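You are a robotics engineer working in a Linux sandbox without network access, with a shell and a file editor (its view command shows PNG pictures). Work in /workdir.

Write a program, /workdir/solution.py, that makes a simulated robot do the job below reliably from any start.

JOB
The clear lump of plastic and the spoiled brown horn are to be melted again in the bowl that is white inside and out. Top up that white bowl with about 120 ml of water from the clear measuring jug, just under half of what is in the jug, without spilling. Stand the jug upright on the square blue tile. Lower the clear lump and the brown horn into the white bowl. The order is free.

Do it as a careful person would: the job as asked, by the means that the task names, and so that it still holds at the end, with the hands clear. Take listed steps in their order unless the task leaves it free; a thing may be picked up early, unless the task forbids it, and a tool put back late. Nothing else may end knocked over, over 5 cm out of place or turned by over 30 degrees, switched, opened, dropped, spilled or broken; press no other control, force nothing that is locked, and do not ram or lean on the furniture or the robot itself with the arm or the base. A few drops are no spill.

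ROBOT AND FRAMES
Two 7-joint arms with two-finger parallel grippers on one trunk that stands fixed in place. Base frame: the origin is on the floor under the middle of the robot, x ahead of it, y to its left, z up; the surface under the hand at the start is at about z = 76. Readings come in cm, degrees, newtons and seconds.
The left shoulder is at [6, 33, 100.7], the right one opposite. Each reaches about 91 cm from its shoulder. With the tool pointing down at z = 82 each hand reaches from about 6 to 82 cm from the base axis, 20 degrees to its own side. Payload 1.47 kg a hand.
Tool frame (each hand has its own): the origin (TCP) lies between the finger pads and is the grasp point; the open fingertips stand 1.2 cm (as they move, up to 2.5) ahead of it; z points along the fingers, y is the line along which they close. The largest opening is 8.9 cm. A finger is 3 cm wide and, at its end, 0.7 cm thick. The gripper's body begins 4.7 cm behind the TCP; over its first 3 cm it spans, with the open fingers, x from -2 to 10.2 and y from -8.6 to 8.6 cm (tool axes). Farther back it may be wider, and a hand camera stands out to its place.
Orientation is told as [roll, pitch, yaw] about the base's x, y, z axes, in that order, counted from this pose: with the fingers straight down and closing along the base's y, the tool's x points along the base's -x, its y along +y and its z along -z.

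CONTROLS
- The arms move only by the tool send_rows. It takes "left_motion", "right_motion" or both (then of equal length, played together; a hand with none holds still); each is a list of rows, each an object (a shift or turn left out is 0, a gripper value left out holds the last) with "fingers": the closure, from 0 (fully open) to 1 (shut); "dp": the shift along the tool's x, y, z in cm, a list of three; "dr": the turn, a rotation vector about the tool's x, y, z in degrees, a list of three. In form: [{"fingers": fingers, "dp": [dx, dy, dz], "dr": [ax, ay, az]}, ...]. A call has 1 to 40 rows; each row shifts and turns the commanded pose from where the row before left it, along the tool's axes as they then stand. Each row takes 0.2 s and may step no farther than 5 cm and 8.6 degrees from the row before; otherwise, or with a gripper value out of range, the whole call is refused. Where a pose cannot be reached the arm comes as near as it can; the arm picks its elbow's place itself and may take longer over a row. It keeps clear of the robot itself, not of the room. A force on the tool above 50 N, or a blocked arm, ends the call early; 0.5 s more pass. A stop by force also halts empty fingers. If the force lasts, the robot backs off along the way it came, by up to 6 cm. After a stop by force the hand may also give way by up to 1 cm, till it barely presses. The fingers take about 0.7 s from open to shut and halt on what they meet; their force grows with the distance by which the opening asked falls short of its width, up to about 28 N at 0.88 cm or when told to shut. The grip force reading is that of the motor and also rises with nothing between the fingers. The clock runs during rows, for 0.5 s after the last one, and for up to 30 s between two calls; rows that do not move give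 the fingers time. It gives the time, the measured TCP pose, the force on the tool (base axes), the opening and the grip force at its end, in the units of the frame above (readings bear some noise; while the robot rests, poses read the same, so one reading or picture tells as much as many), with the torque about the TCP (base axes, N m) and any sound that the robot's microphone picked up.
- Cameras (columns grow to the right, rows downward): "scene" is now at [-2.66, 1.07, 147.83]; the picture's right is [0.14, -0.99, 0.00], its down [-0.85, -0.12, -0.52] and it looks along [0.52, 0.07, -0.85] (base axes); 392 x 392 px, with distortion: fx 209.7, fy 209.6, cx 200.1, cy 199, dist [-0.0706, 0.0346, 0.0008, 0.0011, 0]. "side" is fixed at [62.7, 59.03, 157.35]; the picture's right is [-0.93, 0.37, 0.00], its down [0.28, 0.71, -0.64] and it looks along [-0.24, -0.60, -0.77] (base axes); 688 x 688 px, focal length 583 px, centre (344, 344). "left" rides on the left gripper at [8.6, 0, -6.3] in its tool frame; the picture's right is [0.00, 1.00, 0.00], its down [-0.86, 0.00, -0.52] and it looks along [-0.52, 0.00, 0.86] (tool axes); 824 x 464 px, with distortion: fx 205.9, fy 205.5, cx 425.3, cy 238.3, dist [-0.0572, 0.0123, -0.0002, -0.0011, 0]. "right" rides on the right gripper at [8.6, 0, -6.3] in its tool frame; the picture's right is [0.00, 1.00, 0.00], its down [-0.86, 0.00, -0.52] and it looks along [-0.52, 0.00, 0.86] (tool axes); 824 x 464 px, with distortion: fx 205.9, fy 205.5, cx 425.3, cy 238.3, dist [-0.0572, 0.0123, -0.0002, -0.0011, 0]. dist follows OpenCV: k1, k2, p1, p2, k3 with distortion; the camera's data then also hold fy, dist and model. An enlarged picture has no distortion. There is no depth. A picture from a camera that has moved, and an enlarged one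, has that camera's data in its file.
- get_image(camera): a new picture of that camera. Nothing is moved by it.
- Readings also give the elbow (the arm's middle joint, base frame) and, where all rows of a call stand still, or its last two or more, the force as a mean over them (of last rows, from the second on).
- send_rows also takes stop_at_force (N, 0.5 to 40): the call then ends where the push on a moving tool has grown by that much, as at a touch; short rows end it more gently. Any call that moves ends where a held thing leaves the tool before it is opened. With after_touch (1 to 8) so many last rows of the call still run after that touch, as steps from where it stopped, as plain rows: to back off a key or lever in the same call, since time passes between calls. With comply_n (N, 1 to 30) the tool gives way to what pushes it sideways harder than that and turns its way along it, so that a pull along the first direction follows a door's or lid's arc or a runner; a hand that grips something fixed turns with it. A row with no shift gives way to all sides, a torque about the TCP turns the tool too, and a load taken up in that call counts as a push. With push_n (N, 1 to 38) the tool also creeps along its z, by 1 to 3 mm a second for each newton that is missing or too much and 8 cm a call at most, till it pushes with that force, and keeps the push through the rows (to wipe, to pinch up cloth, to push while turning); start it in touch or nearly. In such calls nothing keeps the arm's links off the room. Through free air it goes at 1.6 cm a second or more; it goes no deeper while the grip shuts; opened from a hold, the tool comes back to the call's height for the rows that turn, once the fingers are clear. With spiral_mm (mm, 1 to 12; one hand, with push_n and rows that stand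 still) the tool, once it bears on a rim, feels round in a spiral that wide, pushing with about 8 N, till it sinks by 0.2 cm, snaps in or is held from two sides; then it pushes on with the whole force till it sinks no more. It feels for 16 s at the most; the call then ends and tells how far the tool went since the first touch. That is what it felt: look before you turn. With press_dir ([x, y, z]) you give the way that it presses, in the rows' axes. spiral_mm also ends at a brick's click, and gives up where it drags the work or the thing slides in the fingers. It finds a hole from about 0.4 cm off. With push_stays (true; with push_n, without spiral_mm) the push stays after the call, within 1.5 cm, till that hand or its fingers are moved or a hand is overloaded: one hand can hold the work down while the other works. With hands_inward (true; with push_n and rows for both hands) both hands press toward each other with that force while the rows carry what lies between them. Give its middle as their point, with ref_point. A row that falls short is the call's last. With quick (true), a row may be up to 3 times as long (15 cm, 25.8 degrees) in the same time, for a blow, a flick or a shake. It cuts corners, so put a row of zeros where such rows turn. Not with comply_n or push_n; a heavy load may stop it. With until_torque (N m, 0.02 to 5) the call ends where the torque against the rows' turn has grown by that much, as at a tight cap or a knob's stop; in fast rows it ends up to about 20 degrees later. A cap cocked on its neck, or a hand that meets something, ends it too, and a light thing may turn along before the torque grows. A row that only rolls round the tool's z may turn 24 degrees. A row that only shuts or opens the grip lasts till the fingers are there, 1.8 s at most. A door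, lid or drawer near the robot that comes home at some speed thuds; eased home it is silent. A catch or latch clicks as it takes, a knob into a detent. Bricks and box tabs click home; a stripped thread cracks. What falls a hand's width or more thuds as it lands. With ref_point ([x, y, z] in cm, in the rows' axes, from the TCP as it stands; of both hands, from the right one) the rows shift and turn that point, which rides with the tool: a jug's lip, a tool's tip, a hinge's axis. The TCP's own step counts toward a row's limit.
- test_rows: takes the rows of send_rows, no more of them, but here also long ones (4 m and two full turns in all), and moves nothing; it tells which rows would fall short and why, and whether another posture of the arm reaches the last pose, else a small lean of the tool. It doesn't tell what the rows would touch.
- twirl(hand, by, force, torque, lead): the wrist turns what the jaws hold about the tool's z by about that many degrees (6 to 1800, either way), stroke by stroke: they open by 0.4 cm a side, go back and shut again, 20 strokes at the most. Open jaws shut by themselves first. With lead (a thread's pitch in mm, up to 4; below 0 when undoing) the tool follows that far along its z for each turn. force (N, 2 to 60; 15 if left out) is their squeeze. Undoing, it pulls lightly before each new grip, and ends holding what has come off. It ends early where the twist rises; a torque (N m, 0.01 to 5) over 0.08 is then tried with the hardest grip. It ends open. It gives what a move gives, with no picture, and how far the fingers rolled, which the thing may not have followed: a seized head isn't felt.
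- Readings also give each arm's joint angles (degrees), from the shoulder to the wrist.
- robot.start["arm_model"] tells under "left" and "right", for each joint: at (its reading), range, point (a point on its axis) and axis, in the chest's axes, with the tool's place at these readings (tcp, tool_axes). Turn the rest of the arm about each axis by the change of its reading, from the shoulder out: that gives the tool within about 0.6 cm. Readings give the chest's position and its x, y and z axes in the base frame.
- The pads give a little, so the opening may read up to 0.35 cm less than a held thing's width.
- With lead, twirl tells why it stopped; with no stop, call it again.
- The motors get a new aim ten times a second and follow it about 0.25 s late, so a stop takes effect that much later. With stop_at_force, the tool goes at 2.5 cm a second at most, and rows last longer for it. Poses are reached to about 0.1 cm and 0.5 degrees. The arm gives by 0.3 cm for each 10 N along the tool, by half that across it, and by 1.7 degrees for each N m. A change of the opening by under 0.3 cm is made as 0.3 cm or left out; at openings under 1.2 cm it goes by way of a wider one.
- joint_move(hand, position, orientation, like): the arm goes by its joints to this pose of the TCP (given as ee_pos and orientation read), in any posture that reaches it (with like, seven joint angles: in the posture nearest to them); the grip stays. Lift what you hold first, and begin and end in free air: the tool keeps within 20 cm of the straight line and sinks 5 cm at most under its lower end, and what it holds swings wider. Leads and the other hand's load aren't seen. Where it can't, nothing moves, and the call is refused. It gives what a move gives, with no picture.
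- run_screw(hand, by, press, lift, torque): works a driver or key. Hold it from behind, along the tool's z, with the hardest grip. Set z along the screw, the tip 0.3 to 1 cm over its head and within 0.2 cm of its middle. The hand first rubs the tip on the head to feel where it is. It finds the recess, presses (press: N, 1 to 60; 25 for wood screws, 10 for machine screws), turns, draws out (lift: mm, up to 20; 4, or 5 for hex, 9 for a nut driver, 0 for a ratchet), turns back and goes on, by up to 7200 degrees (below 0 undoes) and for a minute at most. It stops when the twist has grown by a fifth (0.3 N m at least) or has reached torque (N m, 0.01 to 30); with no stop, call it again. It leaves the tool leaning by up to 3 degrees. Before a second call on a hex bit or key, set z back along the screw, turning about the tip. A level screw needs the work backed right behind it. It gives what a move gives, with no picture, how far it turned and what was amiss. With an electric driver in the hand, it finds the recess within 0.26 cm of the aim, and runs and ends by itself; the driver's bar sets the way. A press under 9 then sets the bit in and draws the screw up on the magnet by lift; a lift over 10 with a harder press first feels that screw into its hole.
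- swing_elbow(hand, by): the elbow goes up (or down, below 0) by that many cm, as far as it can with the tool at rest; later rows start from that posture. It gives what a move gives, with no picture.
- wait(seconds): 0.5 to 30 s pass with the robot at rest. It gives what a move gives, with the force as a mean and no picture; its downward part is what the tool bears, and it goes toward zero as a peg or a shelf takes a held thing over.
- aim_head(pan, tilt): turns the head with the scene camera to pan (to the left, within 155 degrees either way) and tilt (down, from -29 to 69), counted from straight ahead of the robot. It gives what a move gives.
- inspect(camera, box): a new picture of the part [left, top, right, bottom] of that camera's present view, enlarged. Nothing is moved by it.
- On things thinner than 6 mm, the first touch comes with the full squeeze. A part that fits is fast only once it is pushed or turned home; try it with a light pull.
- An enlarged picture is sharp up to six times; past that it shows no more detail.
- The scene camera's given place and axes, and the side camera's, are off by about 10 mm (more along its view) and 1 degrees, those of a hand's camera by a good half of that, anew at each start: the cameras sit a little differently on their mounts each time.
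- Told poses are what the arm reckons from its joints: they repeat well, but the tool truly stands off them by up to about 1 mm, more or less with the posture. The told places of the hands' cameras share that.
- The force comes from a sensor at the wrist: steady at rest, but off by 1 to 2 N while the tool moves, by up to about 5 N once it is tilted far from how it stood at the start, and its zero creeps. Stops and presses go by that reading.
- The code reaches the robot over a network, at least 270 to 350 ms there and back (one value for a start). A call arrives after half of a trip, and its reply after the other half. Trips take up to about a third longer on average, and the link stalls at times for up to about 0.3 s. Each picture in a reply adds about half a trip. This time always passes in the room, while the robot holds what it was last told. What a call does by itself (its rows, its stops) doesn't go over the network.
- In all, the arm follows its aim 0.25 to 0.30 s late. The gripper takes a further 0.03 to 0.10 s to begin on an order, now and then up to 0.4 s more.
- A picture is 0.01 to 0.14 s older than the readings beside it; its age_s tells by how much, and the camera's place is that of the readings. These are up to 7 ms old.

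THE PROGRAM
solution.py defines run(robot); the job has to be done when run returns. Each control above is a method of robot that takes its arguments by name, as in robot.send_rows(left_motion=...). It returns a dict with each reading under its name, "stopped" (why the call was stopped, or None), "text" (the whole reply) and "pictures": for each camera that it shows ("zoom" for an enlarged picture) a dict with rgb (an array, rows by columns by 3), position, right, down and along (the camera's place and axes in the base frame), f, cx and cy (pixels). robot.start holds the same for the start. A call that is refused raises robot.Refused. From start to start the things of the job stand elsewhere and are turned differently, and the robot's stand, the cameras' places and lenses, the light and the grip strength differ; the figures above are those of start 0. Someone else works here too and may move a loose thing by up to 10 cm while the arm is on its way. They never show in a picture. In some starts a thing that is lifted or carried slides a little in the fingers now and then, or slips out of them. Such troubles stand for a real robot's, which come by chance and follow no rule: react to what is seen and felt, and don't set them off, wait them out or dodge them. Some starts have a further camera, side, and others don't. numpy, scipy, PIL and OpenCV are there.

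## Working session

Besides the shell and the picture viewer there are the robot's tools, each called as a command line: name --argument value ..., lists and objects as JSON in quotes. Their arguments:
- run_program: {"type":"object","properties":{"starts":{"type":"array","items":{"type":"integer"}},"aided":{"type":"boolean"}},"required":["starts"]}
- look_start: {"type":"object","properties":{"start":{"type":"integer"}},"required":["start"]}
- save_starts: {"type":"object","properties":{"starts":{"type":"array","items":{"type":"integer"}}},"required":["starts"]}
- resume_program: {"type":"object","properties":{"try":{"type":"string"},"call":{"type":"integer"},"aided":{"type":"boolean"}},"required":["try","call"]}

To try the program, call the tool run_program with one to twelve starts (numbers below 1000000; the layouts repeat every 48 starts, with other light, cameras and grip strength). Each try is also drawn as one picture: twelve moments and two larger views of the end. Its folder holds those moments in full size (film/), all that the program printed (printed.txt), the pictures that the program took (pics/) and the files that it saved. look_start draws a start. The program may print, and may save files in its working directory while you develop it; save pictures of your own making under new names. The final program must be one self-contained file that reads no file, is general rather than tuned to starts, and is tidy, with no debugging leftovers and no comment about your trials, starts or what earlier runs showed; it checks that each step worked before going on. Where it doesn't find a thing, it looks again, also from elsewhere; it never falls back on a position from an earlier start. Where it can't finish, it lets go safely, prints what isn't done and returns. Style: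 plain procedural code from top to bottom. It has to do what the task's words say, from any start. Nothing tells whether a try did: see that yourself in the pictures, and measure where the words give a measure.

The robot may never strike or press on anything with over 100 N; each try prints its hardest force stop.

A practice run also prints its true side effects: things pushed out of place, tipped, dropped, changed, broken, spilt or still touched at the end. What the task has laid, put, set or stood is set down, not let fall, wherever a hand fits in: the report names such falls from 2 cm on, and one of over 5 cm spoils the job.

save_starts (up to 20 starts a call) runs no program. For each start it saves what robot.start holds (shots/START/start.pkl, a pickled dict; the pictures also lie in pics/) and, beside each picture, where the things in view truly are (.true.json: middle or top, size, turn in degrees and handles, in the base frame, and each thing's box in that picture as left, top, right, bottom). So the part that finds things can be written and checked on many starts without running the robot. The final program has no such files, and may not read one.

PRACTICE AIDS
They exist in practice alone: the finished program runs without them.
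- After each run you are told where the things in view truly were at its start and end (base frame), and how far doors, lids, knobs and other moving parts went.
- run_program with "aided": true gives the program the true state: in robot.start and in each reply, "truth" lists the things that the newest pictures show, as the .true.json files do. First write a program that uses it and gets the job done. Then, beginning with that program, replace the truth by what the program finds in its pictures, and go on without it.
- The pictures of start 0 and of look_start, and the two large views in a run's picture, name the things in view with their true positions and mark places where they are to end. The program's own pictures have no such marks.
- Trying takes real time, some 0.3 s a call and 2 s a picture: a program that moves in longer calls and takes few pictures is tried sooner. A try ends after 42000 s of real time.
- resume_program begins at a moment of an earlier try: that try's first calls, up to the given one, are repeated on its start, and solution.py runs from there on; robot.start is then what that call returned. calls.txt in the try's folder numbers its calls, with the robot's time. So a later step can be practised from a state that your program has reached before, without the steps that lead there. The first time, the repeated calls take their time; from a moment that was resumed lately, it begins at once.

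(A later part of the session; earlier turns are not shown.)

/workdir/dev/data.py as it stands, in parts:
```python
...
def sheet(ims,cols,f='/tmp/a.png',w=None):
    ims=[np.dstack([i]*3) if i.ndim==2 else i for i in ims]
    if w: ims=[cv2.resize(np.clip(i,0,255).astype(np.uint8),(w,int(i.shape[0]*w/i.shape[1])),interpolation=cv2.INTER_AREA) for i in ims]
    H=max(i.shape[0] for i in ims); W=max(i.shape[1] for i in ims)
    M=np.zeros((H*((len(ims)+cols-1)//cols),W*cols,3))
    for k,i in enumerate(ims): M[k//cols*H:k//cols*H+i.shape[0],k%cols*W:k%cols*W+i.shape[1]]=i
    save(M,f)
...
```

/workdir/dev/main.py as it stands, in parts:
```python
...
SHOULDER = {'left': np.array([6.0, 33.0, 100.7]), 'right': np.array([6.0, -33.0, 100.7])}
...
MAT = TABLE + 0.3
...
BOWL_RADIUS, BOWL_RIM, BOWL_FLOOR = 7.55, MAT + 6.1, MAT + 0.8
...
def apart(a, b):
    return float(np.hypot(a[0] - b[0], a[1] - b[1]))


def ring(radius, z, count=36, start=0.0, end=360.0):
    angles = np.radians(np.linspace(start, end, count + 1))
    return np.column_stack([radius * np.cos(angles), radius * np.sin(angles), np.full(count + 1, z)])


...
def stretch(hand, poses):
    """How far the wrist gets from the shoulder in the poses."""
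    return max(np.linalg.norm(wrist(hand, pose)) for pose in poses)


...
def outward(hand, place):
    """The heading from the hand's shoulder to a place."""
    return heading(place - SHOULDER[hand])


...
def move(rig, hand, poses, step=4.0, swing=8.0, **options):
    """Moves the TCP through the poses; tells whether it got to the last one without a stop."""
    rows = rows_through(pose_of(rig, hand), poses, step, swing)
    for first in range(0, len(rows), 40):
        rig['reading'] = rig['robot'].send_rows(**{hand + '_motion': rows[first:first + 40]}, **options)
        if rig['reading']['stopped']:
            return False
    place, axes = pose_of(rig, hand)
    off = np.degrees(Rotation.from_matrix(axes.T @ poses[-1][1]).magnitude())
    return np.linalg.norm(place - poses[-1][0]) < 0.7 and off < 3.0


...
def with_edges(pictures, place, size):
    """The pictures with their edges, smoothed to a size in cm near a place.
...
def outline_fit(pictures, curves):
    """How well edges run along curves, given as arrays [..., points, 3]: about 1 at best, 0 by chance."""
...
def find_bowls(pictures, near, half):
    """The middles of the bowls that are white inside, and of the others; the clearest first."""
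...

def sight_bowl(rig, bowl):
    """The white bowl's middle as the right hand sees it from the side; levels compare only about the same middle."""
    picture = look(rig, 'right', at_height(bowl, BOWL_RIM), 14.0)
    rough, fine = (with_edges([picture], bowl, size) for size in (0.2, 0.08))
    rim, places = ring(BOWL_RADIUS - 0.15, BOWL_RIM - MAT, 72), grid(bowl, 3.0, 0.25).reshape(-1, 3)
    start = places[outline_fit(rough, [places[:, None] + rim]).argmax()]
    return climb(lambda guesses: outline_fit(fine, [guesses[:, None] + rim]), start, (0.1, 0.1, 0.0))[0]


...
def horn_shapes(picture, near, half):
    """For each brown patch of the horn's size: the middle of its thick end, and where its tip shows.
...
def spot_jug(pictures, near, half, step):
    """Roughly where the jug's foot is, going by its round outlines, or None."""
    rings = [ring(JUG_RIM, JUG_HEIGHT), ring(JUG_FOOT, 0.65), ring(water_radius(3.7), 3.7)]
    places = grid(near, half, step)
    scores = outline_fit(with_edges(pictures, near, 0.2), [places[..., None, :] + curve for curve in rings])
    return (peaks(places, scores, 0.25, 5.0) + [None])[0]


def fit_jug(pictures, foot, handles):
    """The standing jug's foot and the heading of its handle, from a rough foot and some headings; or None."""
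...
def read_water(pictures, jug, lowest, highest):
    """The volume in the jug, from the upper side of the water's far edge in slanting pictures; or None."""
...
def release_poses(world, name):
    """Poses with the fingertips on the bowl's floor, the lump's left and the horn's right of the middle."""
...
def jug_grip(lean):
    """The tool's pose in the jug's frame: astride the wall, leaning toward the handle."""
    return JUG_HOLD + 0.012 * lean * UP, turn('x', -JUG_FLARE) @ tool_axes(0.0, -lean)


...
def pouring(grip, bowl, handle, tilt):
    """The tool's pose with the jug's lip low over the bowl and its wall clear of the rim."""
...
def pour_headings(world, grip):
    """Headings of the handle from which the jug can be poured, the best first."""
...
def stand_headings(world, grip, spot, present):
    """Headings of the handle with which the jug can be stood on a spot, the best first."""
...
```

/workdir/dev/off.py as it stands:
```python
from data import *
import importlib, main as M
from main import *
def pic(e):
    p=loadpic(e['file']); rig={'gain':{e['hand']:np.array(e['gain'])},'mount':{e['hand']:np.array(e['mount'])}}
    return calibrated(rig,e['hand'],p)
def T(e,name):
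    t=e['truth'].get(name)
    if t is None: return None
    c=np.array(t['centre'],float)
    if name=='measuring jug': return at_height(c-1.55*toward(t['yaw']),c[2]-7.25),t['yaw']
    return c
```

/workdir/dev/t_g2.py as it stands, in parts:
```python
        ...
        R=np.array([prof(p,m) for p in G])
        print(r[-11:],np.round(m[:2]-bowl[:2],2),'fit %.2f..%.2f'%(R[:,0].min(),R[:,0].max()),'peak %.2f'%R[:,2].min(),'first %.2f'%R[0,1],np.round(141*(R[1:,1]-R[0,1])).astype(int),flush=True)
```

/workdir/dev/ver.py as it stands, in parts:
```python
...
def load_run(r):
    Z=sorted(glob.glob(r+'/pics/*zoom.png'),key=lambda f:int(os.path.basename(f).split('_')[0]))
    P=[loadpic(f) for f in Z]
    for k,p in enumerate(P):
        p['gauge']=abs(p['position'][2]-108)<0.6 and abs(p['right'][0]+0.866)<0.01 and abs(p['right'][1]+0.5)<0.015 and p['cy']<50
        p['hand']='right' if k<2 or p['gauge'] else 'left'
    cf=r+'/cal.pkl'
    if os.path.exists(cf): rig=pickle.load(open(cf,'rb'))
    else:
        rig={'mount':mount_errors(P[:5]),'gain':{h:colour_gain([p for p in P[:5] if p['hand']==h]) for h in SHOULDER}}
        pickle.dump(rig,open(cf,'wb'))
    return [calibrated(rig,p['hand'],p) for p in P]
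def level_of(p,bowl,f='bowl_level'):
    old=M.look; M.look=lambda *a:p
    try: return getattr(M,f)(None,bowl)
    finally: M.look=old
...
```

View /tmp/a.png

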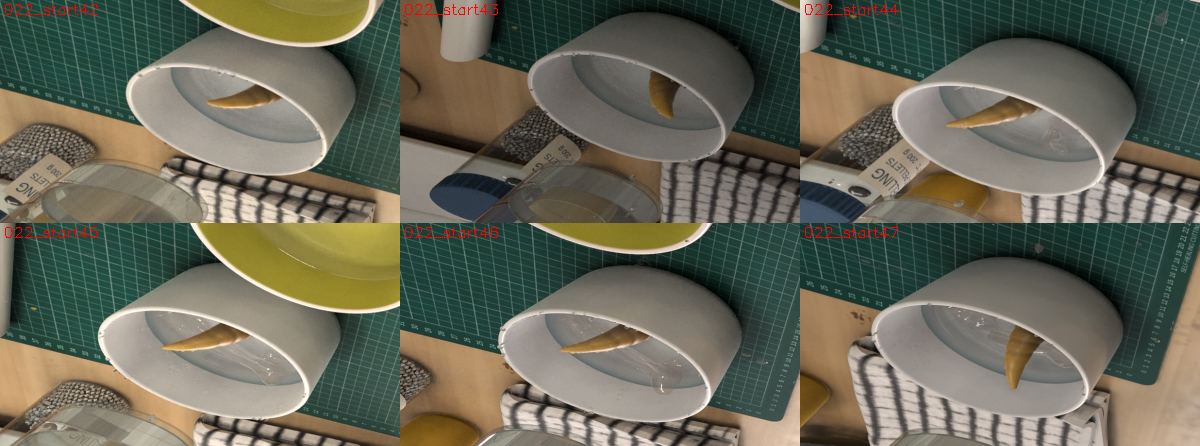

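```bash
cd /workdir && sed -n 25,125p runs/023_start111/calls.txt | sed 's/ s / /; s/send_rows/mv/' | paste -sd'|' ; cd dev && python3 - <<'EOF'
from ver import *
P=load_run('/workdir/runs/023_start111')
ims=[]
for k,p in enumerate(P):
    print(k,os.path.basename(p['file']),np.round(p['position'],1),np.round(p['along'],2))
for k in range(8,min(len(P),24)):
    im=P[k]['rgb']; s=400/max(im.shape[:2]); im=cv2.resize(im,None,fx=s,fy=s,interpolation=cv2.INTER_AREA); cv2.putText(im,str(k),(3,18),0,.7,(255,0,0),2); ims.append(im)
sheet(ims,4,'/tmp/b.png')
EOF
```

```text
25 56.5 mv|26 58.2 mv|27 58.5 inspect|28 64.2 mv|29 66.4 mv|30 70.8 mv|31 71.2 inspect|32 77.3 mv|33 78.9 mv|34 81.5 mv|35 83.0 mv|36 83.5 inspect|37 85.2 mv|38 87.9 mv|39 88.3 inspect|40 90.1 mv|41 90.5 test_rows|42 93.8 mv|43 95.3 mv|44 95.7 inspect|45 97.8 mv|46 101.1 mv|47 101.5 inspect|48 103.0 mv|49 103.4 inspect|50 104.9 mv|51 105.2 test_rows|52 108.5 mv|53 110.1 mv|54 110.5 inspect|55 116.3 mv|56 117.8 mv|57 120.0 mv|58 122.4 wait|59 126.8 mv|60 129.2 wait|61 131.3 mv|62 133.4 mv|63 133.8 inspect|64 135.8 mv|65 136.2 inspect|66 139.5 mv|67 146.9 mv|68 147.3 inspect|69 152.0 mv|70 152.3 inspect|71 155.3 mv|72 161.0 mv|73 161.3 inspect|74 161.9 inspect|75 167.8 mv|76 168.2 inspect|77 171.2 mv|78 171.5 inspect|79 173.5 mv|80 173.8 test_rows|81 177.2 mv|82 178.9 mv|83 179.2 inspect|84 181.4 mv|85 184.7 mv|86 185.1 inspect|87 186.4 mv|88 186.7 test_rows|89 190.1 mv|90 191.8 mv|91 197.3 mv|92 199.4 mv|93 203.9 mv|94 204.2 inspect|95 208.6 mv|96 209.0 inspect|97 214.5 mv|98 215.8 mv|99 218.1 mv|100 219.8 mv|101 220.1 inspect|102 223.2 mv|103 223.5 inspect|104 225.7 mv|105 226.0 inspect|106 228.9 mv|107 230.7 joint_move|108 231.1 inspect|109 236.0 mv|110 238.8 joint_move|111 239.2 inspect|112 241.3 mv|113 241.6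 inspect|114 244.5 mv|115 247.3 joint_move|116 247.7 inspect|117 252.0 mv|118 253.9 joint_move|119 254.2 inspect|120 257.1 mv|121 257.5 inspect|122 259.5 mv|123 262.3 joint_move|124 262.6 inspect|125 265.5 mv
0 005_zoom [ 29.9 -24.4 119.9] [ 0.48 -0.18 -0.86]
1 008_zoom [ 55.5 -25.4 117.9] [-0.48 -0.17 -0.86]
2 012_zoom [ 27.6  16.7 120.2] [ 0.51  0.09 -0.86]
3 013_zoom [ 27.6  16.7 120.2] [ 0.51  0.09 -0.86]
4 016_zoom [ 62.3  15.4 118.2] [-0.52 -0.   -0.85]
5 019_zoom [ 40.9   5.6 113.4] [-0.5   0.14 -0.86]
6 021_zoom [ 45.6  23.  113.3] [-0.5   0.13 -0.86]
7 025_zoom [ 50.2  40.2 113.4] [-0.5   0.14 -0.86]
8 029_zoom [ 46.8  -5.  108.4] [-0.38  0.35 -0.86]
9 035_zoom [55.3 -6.7 94.2] [-0.5   0.11 -0.86]
10 041_zoom [80.5  7.6 96.7] [-0.33  0.13 -0.94]
11 048_zoom [ 73.3   8.1 108.4] [-0.48  0.18 -0.86]
12 051_zoom [ 44.3 -19.5 108.3] [-0.3   0.42 -0.86]
13 058_zoom [ 51.2 -13.8  94.8] [-0.43 -0.29 -0.86]
14 062_zoom [ 49.3 -15.5 108.3] [-0.34  0.38 -0.86]
15 064_zoom [ 51.9 -13.9 108.3] [-0.36  0.38 -0.85]
16 070_zoom [58.2 -7.7 94.8] [-0.4  -0.32 -0.86]
17 081_zoom [ 73.2   8.  108.3] [-0.48  0.18 -0.86]
18 084_zoom [ 72.3   6.1 108.4] [-0.47  0.2  -0.86]
19 088_zoom [ 29.5 -25.2 120.4] [ 0.48 -0.18 -0.86]
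20 090_zoom [ 55.3 -24.6 118.5] [-0.49 -0.17 -0.86]
21 094_zoom [ 27.8  16.5 120.1] [ 0.51  0.09 -0.86]
22 095_zoom [ 27.8  16.5 120.1] [ 0.51  0.09 -0.86]
23 098_zoom [ 62.3  15.3 118.1] [-0.52  0.   -0.86]
24 100_zoom [ 58.9  12.5 108.4] [-0.48  0.19 -0.86]
25 106_zoom [55.5  3.6 94.2] [ 0.16  0.49 -0.86]
26 109_zoom [ 58.4  12.4 108.4] [-0.48  0.19 -0.86]
27 119_zoom [79.4  3.3 96.3] [-0.33  0.13 -0.93]
28 122_zoom [82.6  3.5 98.4] [-0.11  0.04 -0.99]
29 128_zoom [ 73.2   8.9 108.3] [-0.48  0.17 -0.86]
30 130_zoom [ 40.9   5.8 113.3] [-0.5   0.14 -0.86]
31 132_zoom [ 45.5  23.2 113.3] [-0.5   0.13 -0.86]
32 135_zoom [ 49.8  40.5 113.4] [-0.49  0.13 -0.86]
33 139_zoom [ 40.9   6.  113.4] [-0.5   0.13 -0.86]
34 141_zoom [ 45.4  23.2 113.4] [-0.5   0.14 -0.86]
35 144_zoom [ 49.8  40.6 113.5] [-0.49  0.13 -0.86]
36 148_zoom [ 40.9   5.8 113.4] [-0.5   0.13 -0.86]
37 150_zoom [ 45.5  23.1 113.3] [-0.5   0.13 -0.86]
38 153_zoom [ 49.9  40.8 113.2] [-0.5   0.13 -0.86]
```

View /tmp/b.png

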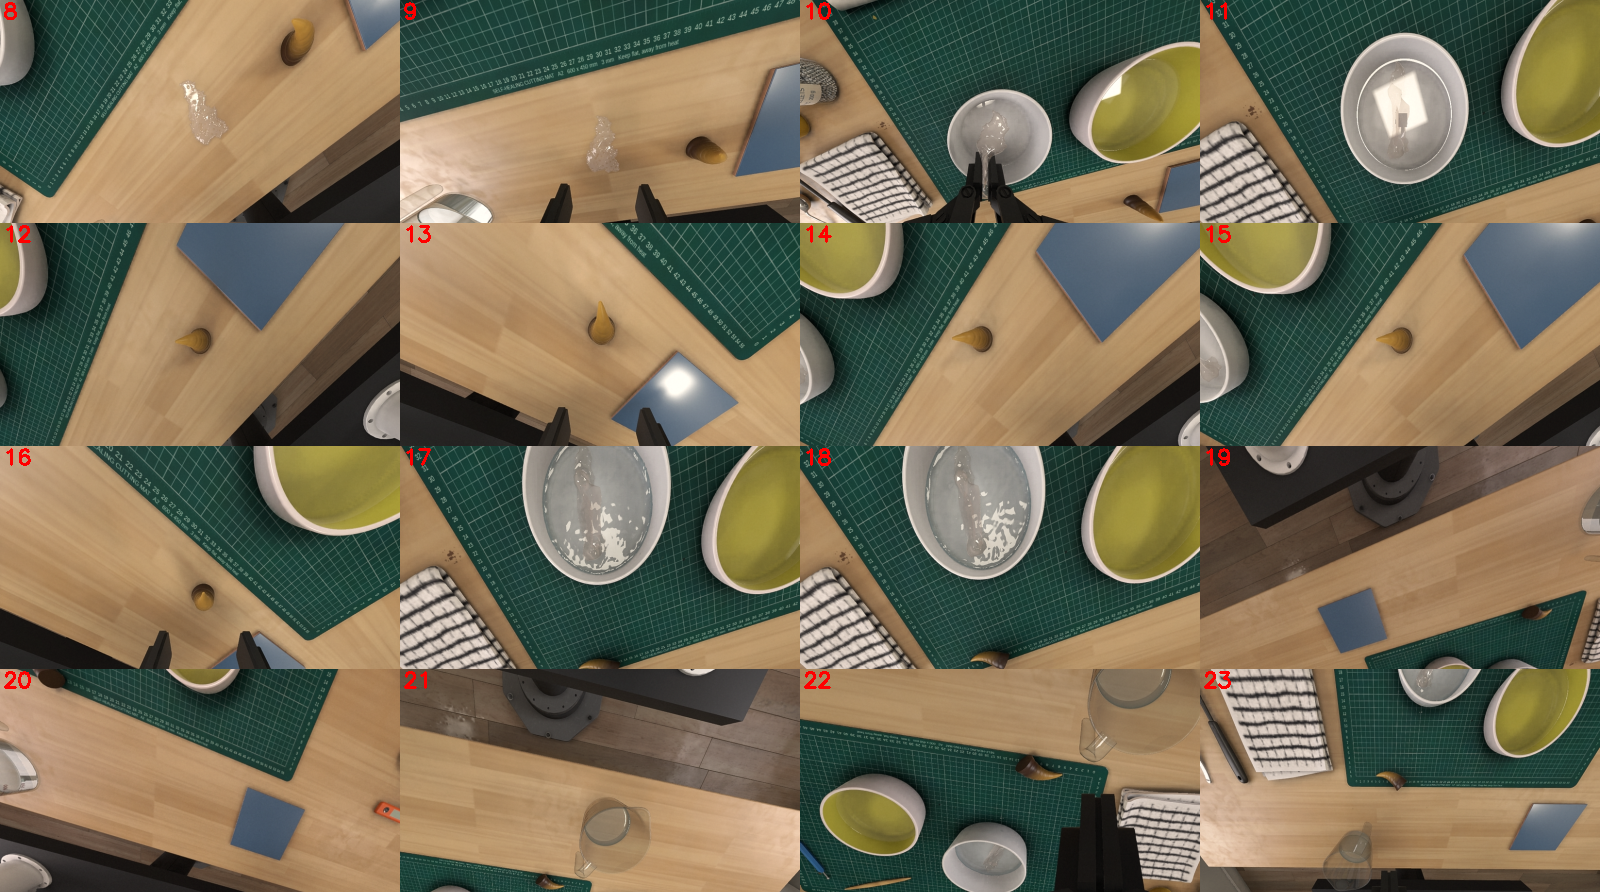

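```bash
cd /workdir/dev && python3 - <<'EOF'
from ver import *
P=load_run('/workdir/runs/023_start111')
ims=[]
for k in (23,24,25,26,27,28,29):
    im=P[k]['rgb']; s=500/max(im.shape[:2]); im=cv2.resize(im,None,fx=s,fy=s,interpolation=cv2.INTER_AREA); cv2.putText(im,str(k),(3,18),0,.7,(255,0,0),2); ims.append(im)
sheet(ims,3,'/tmp/c.png')
for k in (4,10,11,17,18,23,24,27,28,29):
    print(k,[np.round(b,1) for b in find_bowls([P[k]],np.array([75,7,76.3]),11.0)[0]],[np.round(np.r_[s[0][:2],s[1][:2]],1) for s in horn_shapes(P[k],np.array([65,7,76.]),22.)])
EOF
```

```text
4 [array([72.7,  7.8, 76.3])] [array([ 44.3, -18.4,  42.9, -22.8])]
10 [array([73.4,  7.8, 76.3])] [array([ 45.5, -18.1,  37.9, -22.5])]
11 [array([73.1,  7.7, 76.3])] []
17 [array([78.5,  6.6, 76.3])] []
18 [array([78.5,  6.6, 76.3])] []
23 [array([77.9,  6.9, 76.3])] [array([57.7, 12. , 59.4, 16.9])]
24 [] [array([57.9, 12.2, 59.4, 16.9])]
27 [array([78.7,  6.5, 76.3])] []
28 [array([78.9,  6.5, 76.3])] []
29 [array([78.5,  6.6, 76.3])] []
```

View /tmp/c.png

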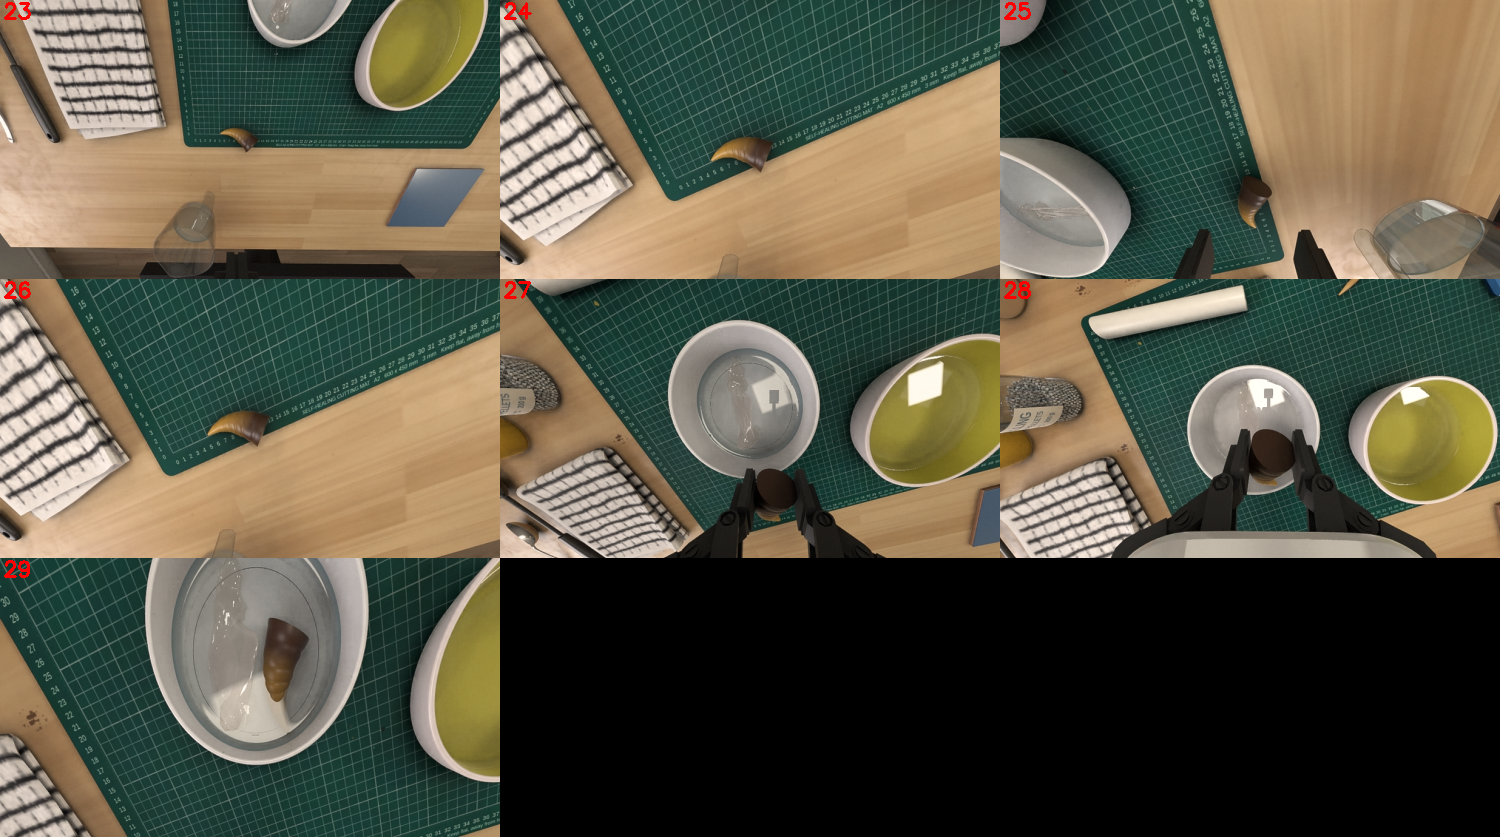

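```bash
cd /workdir && cat > solution.py <<'EOF'
def run(robot):
    s = robot.start
    print({k: s[k] for k in ('t', 'left_ee_pos', 'left_orientation', 'left_gripper_width', 'left_gripper_force', 'left_force', 'stopped')})
    print(s['text'][:300])
    for k in range(2):
        for cam in ('left', 'scene'):
            r = robot.get_image(camera=cam)
            print(cam, [(t['name'], t.get('centre')) for t in r.get('truth', []) if t['name'] in ('painted horn', 'white bowl')])
        r = robot.wait(seconds=1.5)
        print({k: r[k] for k in ('t', 'left_ee_pos', 'left_gripper_width', 'left_gripper_force', 'left_force', 'stopped')})
EOF
```

```text
(no output)
```

resume_program --try "023_start111" --call 57 --aided true

```text
start 111: the program ran to its end; ended at 127 s after 6 calls; force stops 0; side effects: painted horn is still touched; picture: runs/024_start111/film.png
truly, at the start (base frame, cm): measuring jug middle [40.4, 23.9, 83.2], turned -28.0 degrees; white bowl middle [73.1, 7.8, 79.3], turned -45.0 degrees; ceramic tile top [45.0, -33.0, 76.7], turned -95.0 degrees; plastic lump middle [46.5, -5.0, 76.5]; painted horn middle [44.4, -19.0, 79.2], turned -94.0 degrees; ceramic tile middle [45.0, -33.0, 76.3], turned -90.0 degrees
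truly, at the end (base frame, cm): measuring jug middle [40.4, 23.9, 83.2], turned -28.0 degrees; white bowl middle [73.1, 7.8, 79.3], turned -45.0 degrees; ceramic tile top [45.0, -33.0, 76.7], turned -95.0 degrees; plastic lump middle [73.5, 8.7, 78.3]; painted horn middle [51.5, -4.5, 79.2], turned -84.0 degrees; green bowl middle [70.7, -12.0, 79.3], turned -90.0 degrees; cutting mat middle [79.0, -4.5, 76.1], turned -90.0 degrees; ceramic tile middle [45.0, -33.0, 76.3], turned -90.0 degrees; ball-ended modelling tool middle [88.4, -29.5, 76.7], turned 18.0 degrees; thermometer button middle [59.0, -58.4, 77.6], slid to -0.0 (shut 0.0, open 0.2)
truly, parts that move: thermometer button slides from 0 (shut) to 2 (open) mm: -0 at the start, -0 to -0 on the way, -0 at the end
{'t': 120.0, 'left_ee_pos': [51.89, -4.12, 82.18], 'left_orientation': [2.0, 1.7, -155.3], 'left_gripper_width': 2.05, 'left_gripper_force': 28.4, 'left_force': [-0.3, 0.7, 0.6], 'stopped': 'stopped in row 5 (left hand): the held thing left the tool; the commanded pose is now the measured one'}
t: 120.0
left_ee_pos: [51.89, -4.12, 82.18]
left_orientation: [2.0, 1.7, -155.3]
left_force: [-0.3, 0.7, 0.6]
left_wrist_torque: [-0.07, 0.01, -0.01]
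left_gripper_width: 2.05
left_gripper_force: 28.4
left_joint angles: [34.0, 30.8, 5.9, 100.6, -5.0, 46.4, 67.1]
left_elbow: [21.81, 21.68, 123.17]
rig
left [('white bowl', [73.1, 7.8, 79.3]), ('painted horn', [51.5, -4.4, 79.2])]
scene [('white bowl', [73.1, 7.8, 79.3]), ('painted horn', [51.5, -4.5, 79.2])]
{'t': 123.4, 'left_ee_pos': [51.89, -4.21, 82.2], 'left_gripper_width': 2.05, 'left_gripper_force': 28.2, 'left_force': [-0.2, 0.5, -0.1], 'stopped': None}
left [('white bowl', [73.1, 7.8, 79.3]), ('painted horn', [51.5, -4.5, 79.2])]
scene [('white bowl', [73.1, 7.8, 79.3]), ('painted horn', [51.5, -4.5, 79.2])]
{'t': 126.8, 'left_ee_pos': [51.89, -4.21, 82.2], 'left_gripper_width': 2.05, 'left_gripper_force': 27.9, 'left_force': [-0.1, 0.5, -0.1], 'stopped': None}
```

resume_program --try "023_start111" --call 59 --aided true

```text
start 111: the program ran to its end; ended at 134 s after 6 calls; force stops 0; side effects: white bowl was pushed out of place; painted horn was dropped, not set down; picture: runs/025_start111/film.png
truly, at the start (base frame, cm): measuring jug middle [40.4, 23.9, 83.2], turned -28.0 degrees; white bowl middle [73.1, 7.8, 79.3], turned -45.0 degrees; ceramic tile top [45.0, -33.0, 76.7], turned -95.0 degrees; plastic lump middle [46.5, -5.0, 76.5]; painted horn middle [44.4, -19.0, 79.2], turned -94.0 degrees; ceramic tile middle [45.0, -33.0, 76.3], turned -90.0 degrees
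truly, at the end (base frame, cm): measuring jug middle [40.4, 23.9, 83.2], turned -28.0 degrees; white bowl middle [78.7, 6.6, 79.3], turned -36.0 degrees; ceramic tile top [45.0, -33.0, 76.7], turned -95.0 degrees; plastic lump middle [79.0, 7.5, 78.2]; painted horn middle [59.0, 13.8, 77.5], turned -48.0 degrees; cutting mat middle [79.0, -4.5, 76.1], turned -90.0 degrees; green bowl middle [70.7, -12.0, 79.3], turned -90.0 degrees; plastic roller middle [96.7, 11.9, 77.6], turned -99.0 degrees; pellet jar lid middle [92.0, 33.5, 84.2], turned -90.0 degrees; checked tea towel middle [70.3, 38.3, 77.1], its own corners [[58.9, 46.7, 76.3], [58.7, 45.7, 76.9], [58.1, 45.1, 77.5], [60.0, 47.0, 77.8]], 26% lying open; wooden modelling stick middle [95.0, -17.5, 76.7], turned -66.0 degrees; pellet jar middle [92.0, 33.5, 80.2], turned -90.0 degrees; left horn middle [107.4, -6.0, 79.1], turned -90.0 degrees; right horn middle [105.2, -11.6, 79.2], turned -90.0 degrees; ball-ended modelling tool middle [88.4, -29.5, 76.7], turned 18.0 degrees; weighing cup middle [88.5, 44.0, 78.5], turned -90.0 degrees
truly, parts that move: thermometer button slides from 0 (shut) to 2 (open) mm: -0 at the start, -0 to -0 on the way, -0 at the end
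{'t': 126.8, 'left_ee_pos': [72.32, 5.73, 88.61], 'left_orientation': [-0.2, 10.1, 159.4], 'left_gripper_width': 0.0, 'left_gripper_force': 23.2, 'left_force': [-0.2, 0.6, 0.0], 'stopped': 'stopped in row 17 (left hand): the held thing left the tool; the commanded pose is now the measured one'}
t: 126.8
left_ee_pos: [72.32, 5.73, 88.61]
left_orientation: [-0.2, 10.1, 159.4]
left_force: [-0.2, 0.6, 0.0]
left_wrist_torque: [-0.1, -0.03, -0.02]
left_gripper_width: 0.0
left_gripper_force: 23.2
left_joint angles: [17.0, 47.9, 9.4, 63.4, -8.8, 59.3, 6.0]
left_elbow: [29.91, 24.78, 116.47]
right_
left [('white bowl', [78.7, 6.6, 79.3]), ('painted horn', [61.1, 12.9, 77.5])]
scene [('white bowl', [78.7, 6.6, 79.3]), ('painted horn', [59.0, 13.8, 77.5])]
{'t': 130.2, 'left_ee_pos': [72.31, 5.75, 88.59], 'left_gripper_width': 0.0, 'left_gripper_force': 22.3, 'left_force': [-0.2, 0.4, -0.2], 'stopped': None}
left [('white bowl', [78.7, 6.6, 79.3]), ('painted horn', [59.0, 13.8, 77.5])]
scene [('white bowl', [78.7, 6.6, 79.3]), ('painted horn', [59.0, 13.8, 77.5])]
{'t': 133.6, 'left_ee_pos': [72.31, 5.75, 88.6], 'left_gripper_width': 0.0, 'left_gripper_force': 23.3, 'left_force': [-0.1, 0.4, -0.2], 'stopped': None}
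```

```bash
cd /workdir/dev && python3 - <<'EOF'
from off import *
A=np.array
for bowl,tile in (((78.7,6.6),(45,-33)),((82,9),(45,-33)),((77.3,13.1),(40,-33)),((73.1,7.8),(45,-33))):
    w={'done':{'lump','horn'},'bowl':A([*bowl,76.3]),'other bowls':[A([tile[0]+25.7,tile[1]+21,76.3])],'tile':A([*tile,76.7]),'jug':(A([39.,24.6,76]),-28.),'horn':None,'lump':None,'pours':0}
    print(bowl,'dist %.1f'%apart(bowl,SHOULDER['left']),'release',len(release_poses(w,'horn')))
    for lean in (0.,15.,25.,35.,45.):
        g=jug_grip(lean); out=[]
        for skew in range(-180,180,20):
            h=outward('left',w['bowl'])+skew
            out.append('%d:%.0f'%(skew,stretch('left',[pouring(g,w['bowl'],h,t) for t in (55.,60.,76.)])))
        print('  lean',lean,'pour',len(pour_headings(w,g)),'stand',len(stand_headings(w,g,w['tile'],0.)),' '.join(out) if bowl[0]>78 else '')
EOF
sed -n 25,166p ../runs/023_start114/calls.txt | sed 's/ s / /; s/send_rows/mv/' | paste -sd'|'
```

```text
(78.7, 6.6) dist 77.3 release 8
  lean 0.0 pour 11 stand 0 -180:96 -160:97 -140:96 -120:94 -100:89 -80:84 -60:79 -40:74 -20:69 0:66 20:64 40:64 60:66 80:69 100:76 120:83 140:89 160:93
  lean 15.0 pour 7 stand 0 -180:94 -160:95 -140:95 -120:92 -100:88 -80:84 -60:81 -40:77 -20:74 0:70 20:68 40:68 60:68 80:70 100:75 120:81 140:87 160:91
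  lean 25.0 pour 0 stand 3 -180:92 -160:93 -140:93 -120:91 -100:88 -80:85 -60:83 -40:80 -20:77 0:74 20:72 40:71 60:70 80:71 100:75 120:80 140:85 160:89
  lean 35.0 pour 0 stand 4 -180:89 -160:91 -140:91 -120:90 -100:87 -80:86 -60:85 -40:83 -20:81 0:78 20:76 40:74 60:73 80:72 100:74 120:79 140:83 160:87
  lean 45.0 pour 0 stand 4 -180:86 -160:88 -140:89 -120:88 -100:87 -80:86 -60:86 -40:86 -20:84 0:83 20:80 40:78 60:75 80:74 100:74 120:77 140:81 160:84
(82, 9) dist 79.7 release 5
  lean 0.0 pour 8 stand 0 -180:98 -160:99 -140:99 -120:96 -100:91 -80:86 -60:81 -40:76 -20:72 0:68 20:66 40:66 60:68 80:72 100:78 120:85 140:91 160:95
  lean 15.0 pour 0 stand 0 -180:96 -160:97 -140:97 -120:95 -100:91 -80:87 -60:83 -40:80 -20:76 0:73 20:71 40:70 60:71 80:73 100:78 120:84 140:89 160:93
  lean 25.0 pour 0 stand 3 -180:94 -160:95 -140:95 -120:93 -100:90 -80:87 -60:85 -40:82 -20:79 0:77 20:74 40:73 60:73 80:74 100:77 120:82 140:87 160:91
  lean 35.0 pour 0 stand 4 -180:92 -160:93 -140:93 -120:92 -100:90 -80:88 -60:87 -40:85 -20:83 0:81 20:78 40:76 60:75 80:75 100:77 120:81 140:85 160:89
  lean 45.0 pour 0 stand 4 -180:89 -160:90 -140:91 -120:90 -100:89 -80:89 -60:89 -40:88 -20:87 0:85 20:82 40:80 60:78 80:76 100:76 120:80 140:83 160:86
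(77.3, 13.1) dist 74.0 release 18
  lean 0.0 pour 13 stand 0 
  lean 15.0 pour 11 stand 4 
  lean 25.0 pour 8 stand 5 
  lean 35.0 pour 4 stand 5 
  lean 45.0 pour 0 stand 6 
(73.1, 7.8) dist 71.7 release 24
  lean 0.0 pour 12 stand 0 
  lean 15.0 pour 12 stand 0 
  lean 25.0 pour 11 stand 3 
  lean 35.0 pour 8 stand 4 
  lean 45.0 pour 4 stand 4 
25 54.8 test_rows|26 56.7 mv|27 58.5 mv|28 58.8 inspect|29 64.6 mv|30 67.3 mv|31 73.2 mv|32 73.6 inspect|33 79.7 mv|34 81.3 mv|35 83.9 mv|36 85.6 mv|37 85.9 inspect|38 87.7 mv|39 91.8 mv|40 92.2 inspect|41 95.0 mv|42 95.3 test_rows|43 96.8 mv|44 98.4 mv|45 98.8 inspect|46 104.6 mv|47 106.1 mv|48 113.2 mv|49 113.7 inspect|50 119.5 mv|51 120.9 mv|52 123.5 mv|53 125.0 mv|54 125.4 inspect|55 128.3 mv|56 128.8 inspect|57 130.9 mv|58 131.3 inspect|59 133.5 mv|60 133.9 inspect|61 136.3 mv|62 136.7 test_rows|63 141.9 mv|64 143.2 mv|65 143.5 inspect|66 147.1 mv|67 148.7 mv|68 151.2 mv|69 151.6 test_rows|70 160.5 mv|71 160.9 inspect|72 163.0 mv|73 166.5 mv|74 166.9 inspect|75 167.6 inspect|76 172.9 mv|77 180.4 mv|78 184.3 wait|79 184.7 inspect|80 187.0 mv|81 192.9 wait|82 199.7 mv|83 200.1 inspect|84 203.9 mv|85 204.4 test_rows|86 210.6 mv|87 210.9 inspect|88 213.2 mv|89 215.2 mv|90 216.7 mv|91 218.4 mv|92 222.9 mv|93 223.3 inspect|94 225.5 mv|95 225.9 inspect|96 228.1 mv|97 228.4 inspect|98 231.6 mv|99 231.9 test_rows|100 235.8 mv|101 237.4 mv|102 237.8 inspect|103 241.4 mv|104 242.9 mv|105 245.5 mv|106 245.8 test_rows|107 252.9 mv|108 253.3 inspect|109 255.5 mv|110 258.2 mv|111 258.6 inspect|112 259.2 inspect|113 265.5 mv|114 273.1 mv|115 277.0 wait|116 277.4 inspect|117 279.9 mv|118 283.8 wait|119 284.2 inspect|120 286.3 mv|121 290.1 wait|122 290.5 inspect|123 292.4 mv|124 296.3 wait|125 296.7 inspect|126 298.0 mv|127 301.9 wait|128 302.2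 inspect|129 309.6 mv|130 310.0 inspect|131 313.8 mv|132 314.1 test_rows|133 320.3 mv|134 320.6 inspect|135 322.8 mv|136 325.4 mv|137 326.9 mv|138 328.6 mv|139 333.1 mv|140 333.6 inspect|141 335.4 mv|142 335.7 inspect|143 337.7 mv|144 338.1 inspect|145 341.1 mv|146 341.6 test_rows|147 345.7 mv|148 347.2 mv|149 347.7 inspect|150 351.3 mv|151 352.9 mv|152 355.6 mv|153 355.9 test_rows|154 357.5 mv|155 357.9 inspect|156 359.9 mv|157 362.9 mv|158 364.4 mv|159 366.9 mv|160 371.5 mv|161 371.9 inspect|162 373.8 mv|163 374.1 inspect|164 376.2 mv|165 376.6 inspect|166 382.8 mv
```

```bash
cd /workdir/dev; cp main.py ../solution.py; python3 - <<'EOF'
from t_g import *
r='/workdir/runs/023_start114'
P=load_run(r); bowl=np.array([77.3,13.1,76.3]); tile=np.array([40,-33,76.7])
G=[k for k,p in enumerate(P) if p['gauge']]; print(G,len(P))
ims=[]
m=None
for k in G:
    p=P[k]
    if k-1 not in G: m=level_of(p,bowl,'sight_bowl'); print('sight',np.round(m,2))
    fit=outline_fit(with_edges([p], m, 0.08),[m+ring(BOWL_RADIUS - 0.15, BOWL_RIM - MAT, 72)])
    print(k,np.round(p['position'],1),'fit %.2f'%fit,level_of(p,m))
    im=p['rgb']; s=400/max(im.shape[:2]); im=cv2.resize(im,None,fx=s,fy=s,interpolation=cv2.INTER_AREA); cv2.putText(im,str(k),(3,18),0,.7,(255,0,0),2); ims.append(im)
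sheet(ims,4,'/tmp/b.png')
J=[k for k,p in enumerate(P) if abs(p['position'][2]-113)<0.8]; print(J)
for i in range(0,len(J),3):
    ps=[P[k] for k in J[i:i+3]]; near=np.array([42.3,26.6,76]) if J[i]<G[0] else tile
    sp=spot_jug(ps,near,11.,.4); j=fit_jug(ps,sp,range(0,360,5)); print(J[i],j,j and read_water(ps,j,1.6,5.0))
EOF
```

```text
[21, 22, 23, 24, 31, 32, 33, 34, 35, 36, 37, 38] 48
sight [77.18 12.92 76.3 ]
21 [ 57.9 -41.8 108.1] fit 0.75 2.5100000000000007
22 [ 57.9 -41.8 108.1] fit 0.72 2.49
23 [ 57.9 -41.9 108.1] fit 0.72 2.5200000000000005
24 [ 57.9 -41.9 108.1] fit 0.74 2.630000000000001
sight [77.23 12.92 76.3 ]
31 [ 57.9 -41.8 108. ] fit 0.75 2.630000000000001
32 [ 57.9 -41.9 108.1] fit 0.67 2.6000000000000005
33 [ 57.9 -41.9 108.1] fit 0.65 2.7200000000000006
34 [ 57.9 -41.9 108.1] fit 0.62 2.9700000000000006
35 [ 57.9 -41.9 108.1] fit 0.61 3.1500000000000012
36 [ 57.9 -41.9 108.1] fit 0.62 3.2700000000000014
37 [ 57.9 -41.9 108.1] fit 0.60 3.300000000000001
38 [ 57.9 -41.9 108.1] fit 0.59 3.290000000000001
[5, 6, 17, 18, 26, 27, 28, 40, 41, 46]
5 (array([44.   , 26.6  , 76.075]), np.float64(184.0)) 249.55806583692942
18 None None
28 None None
46 (array([ 39.775, -33.3  ,  76.7  ]), np.float64(66.0)) None
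```

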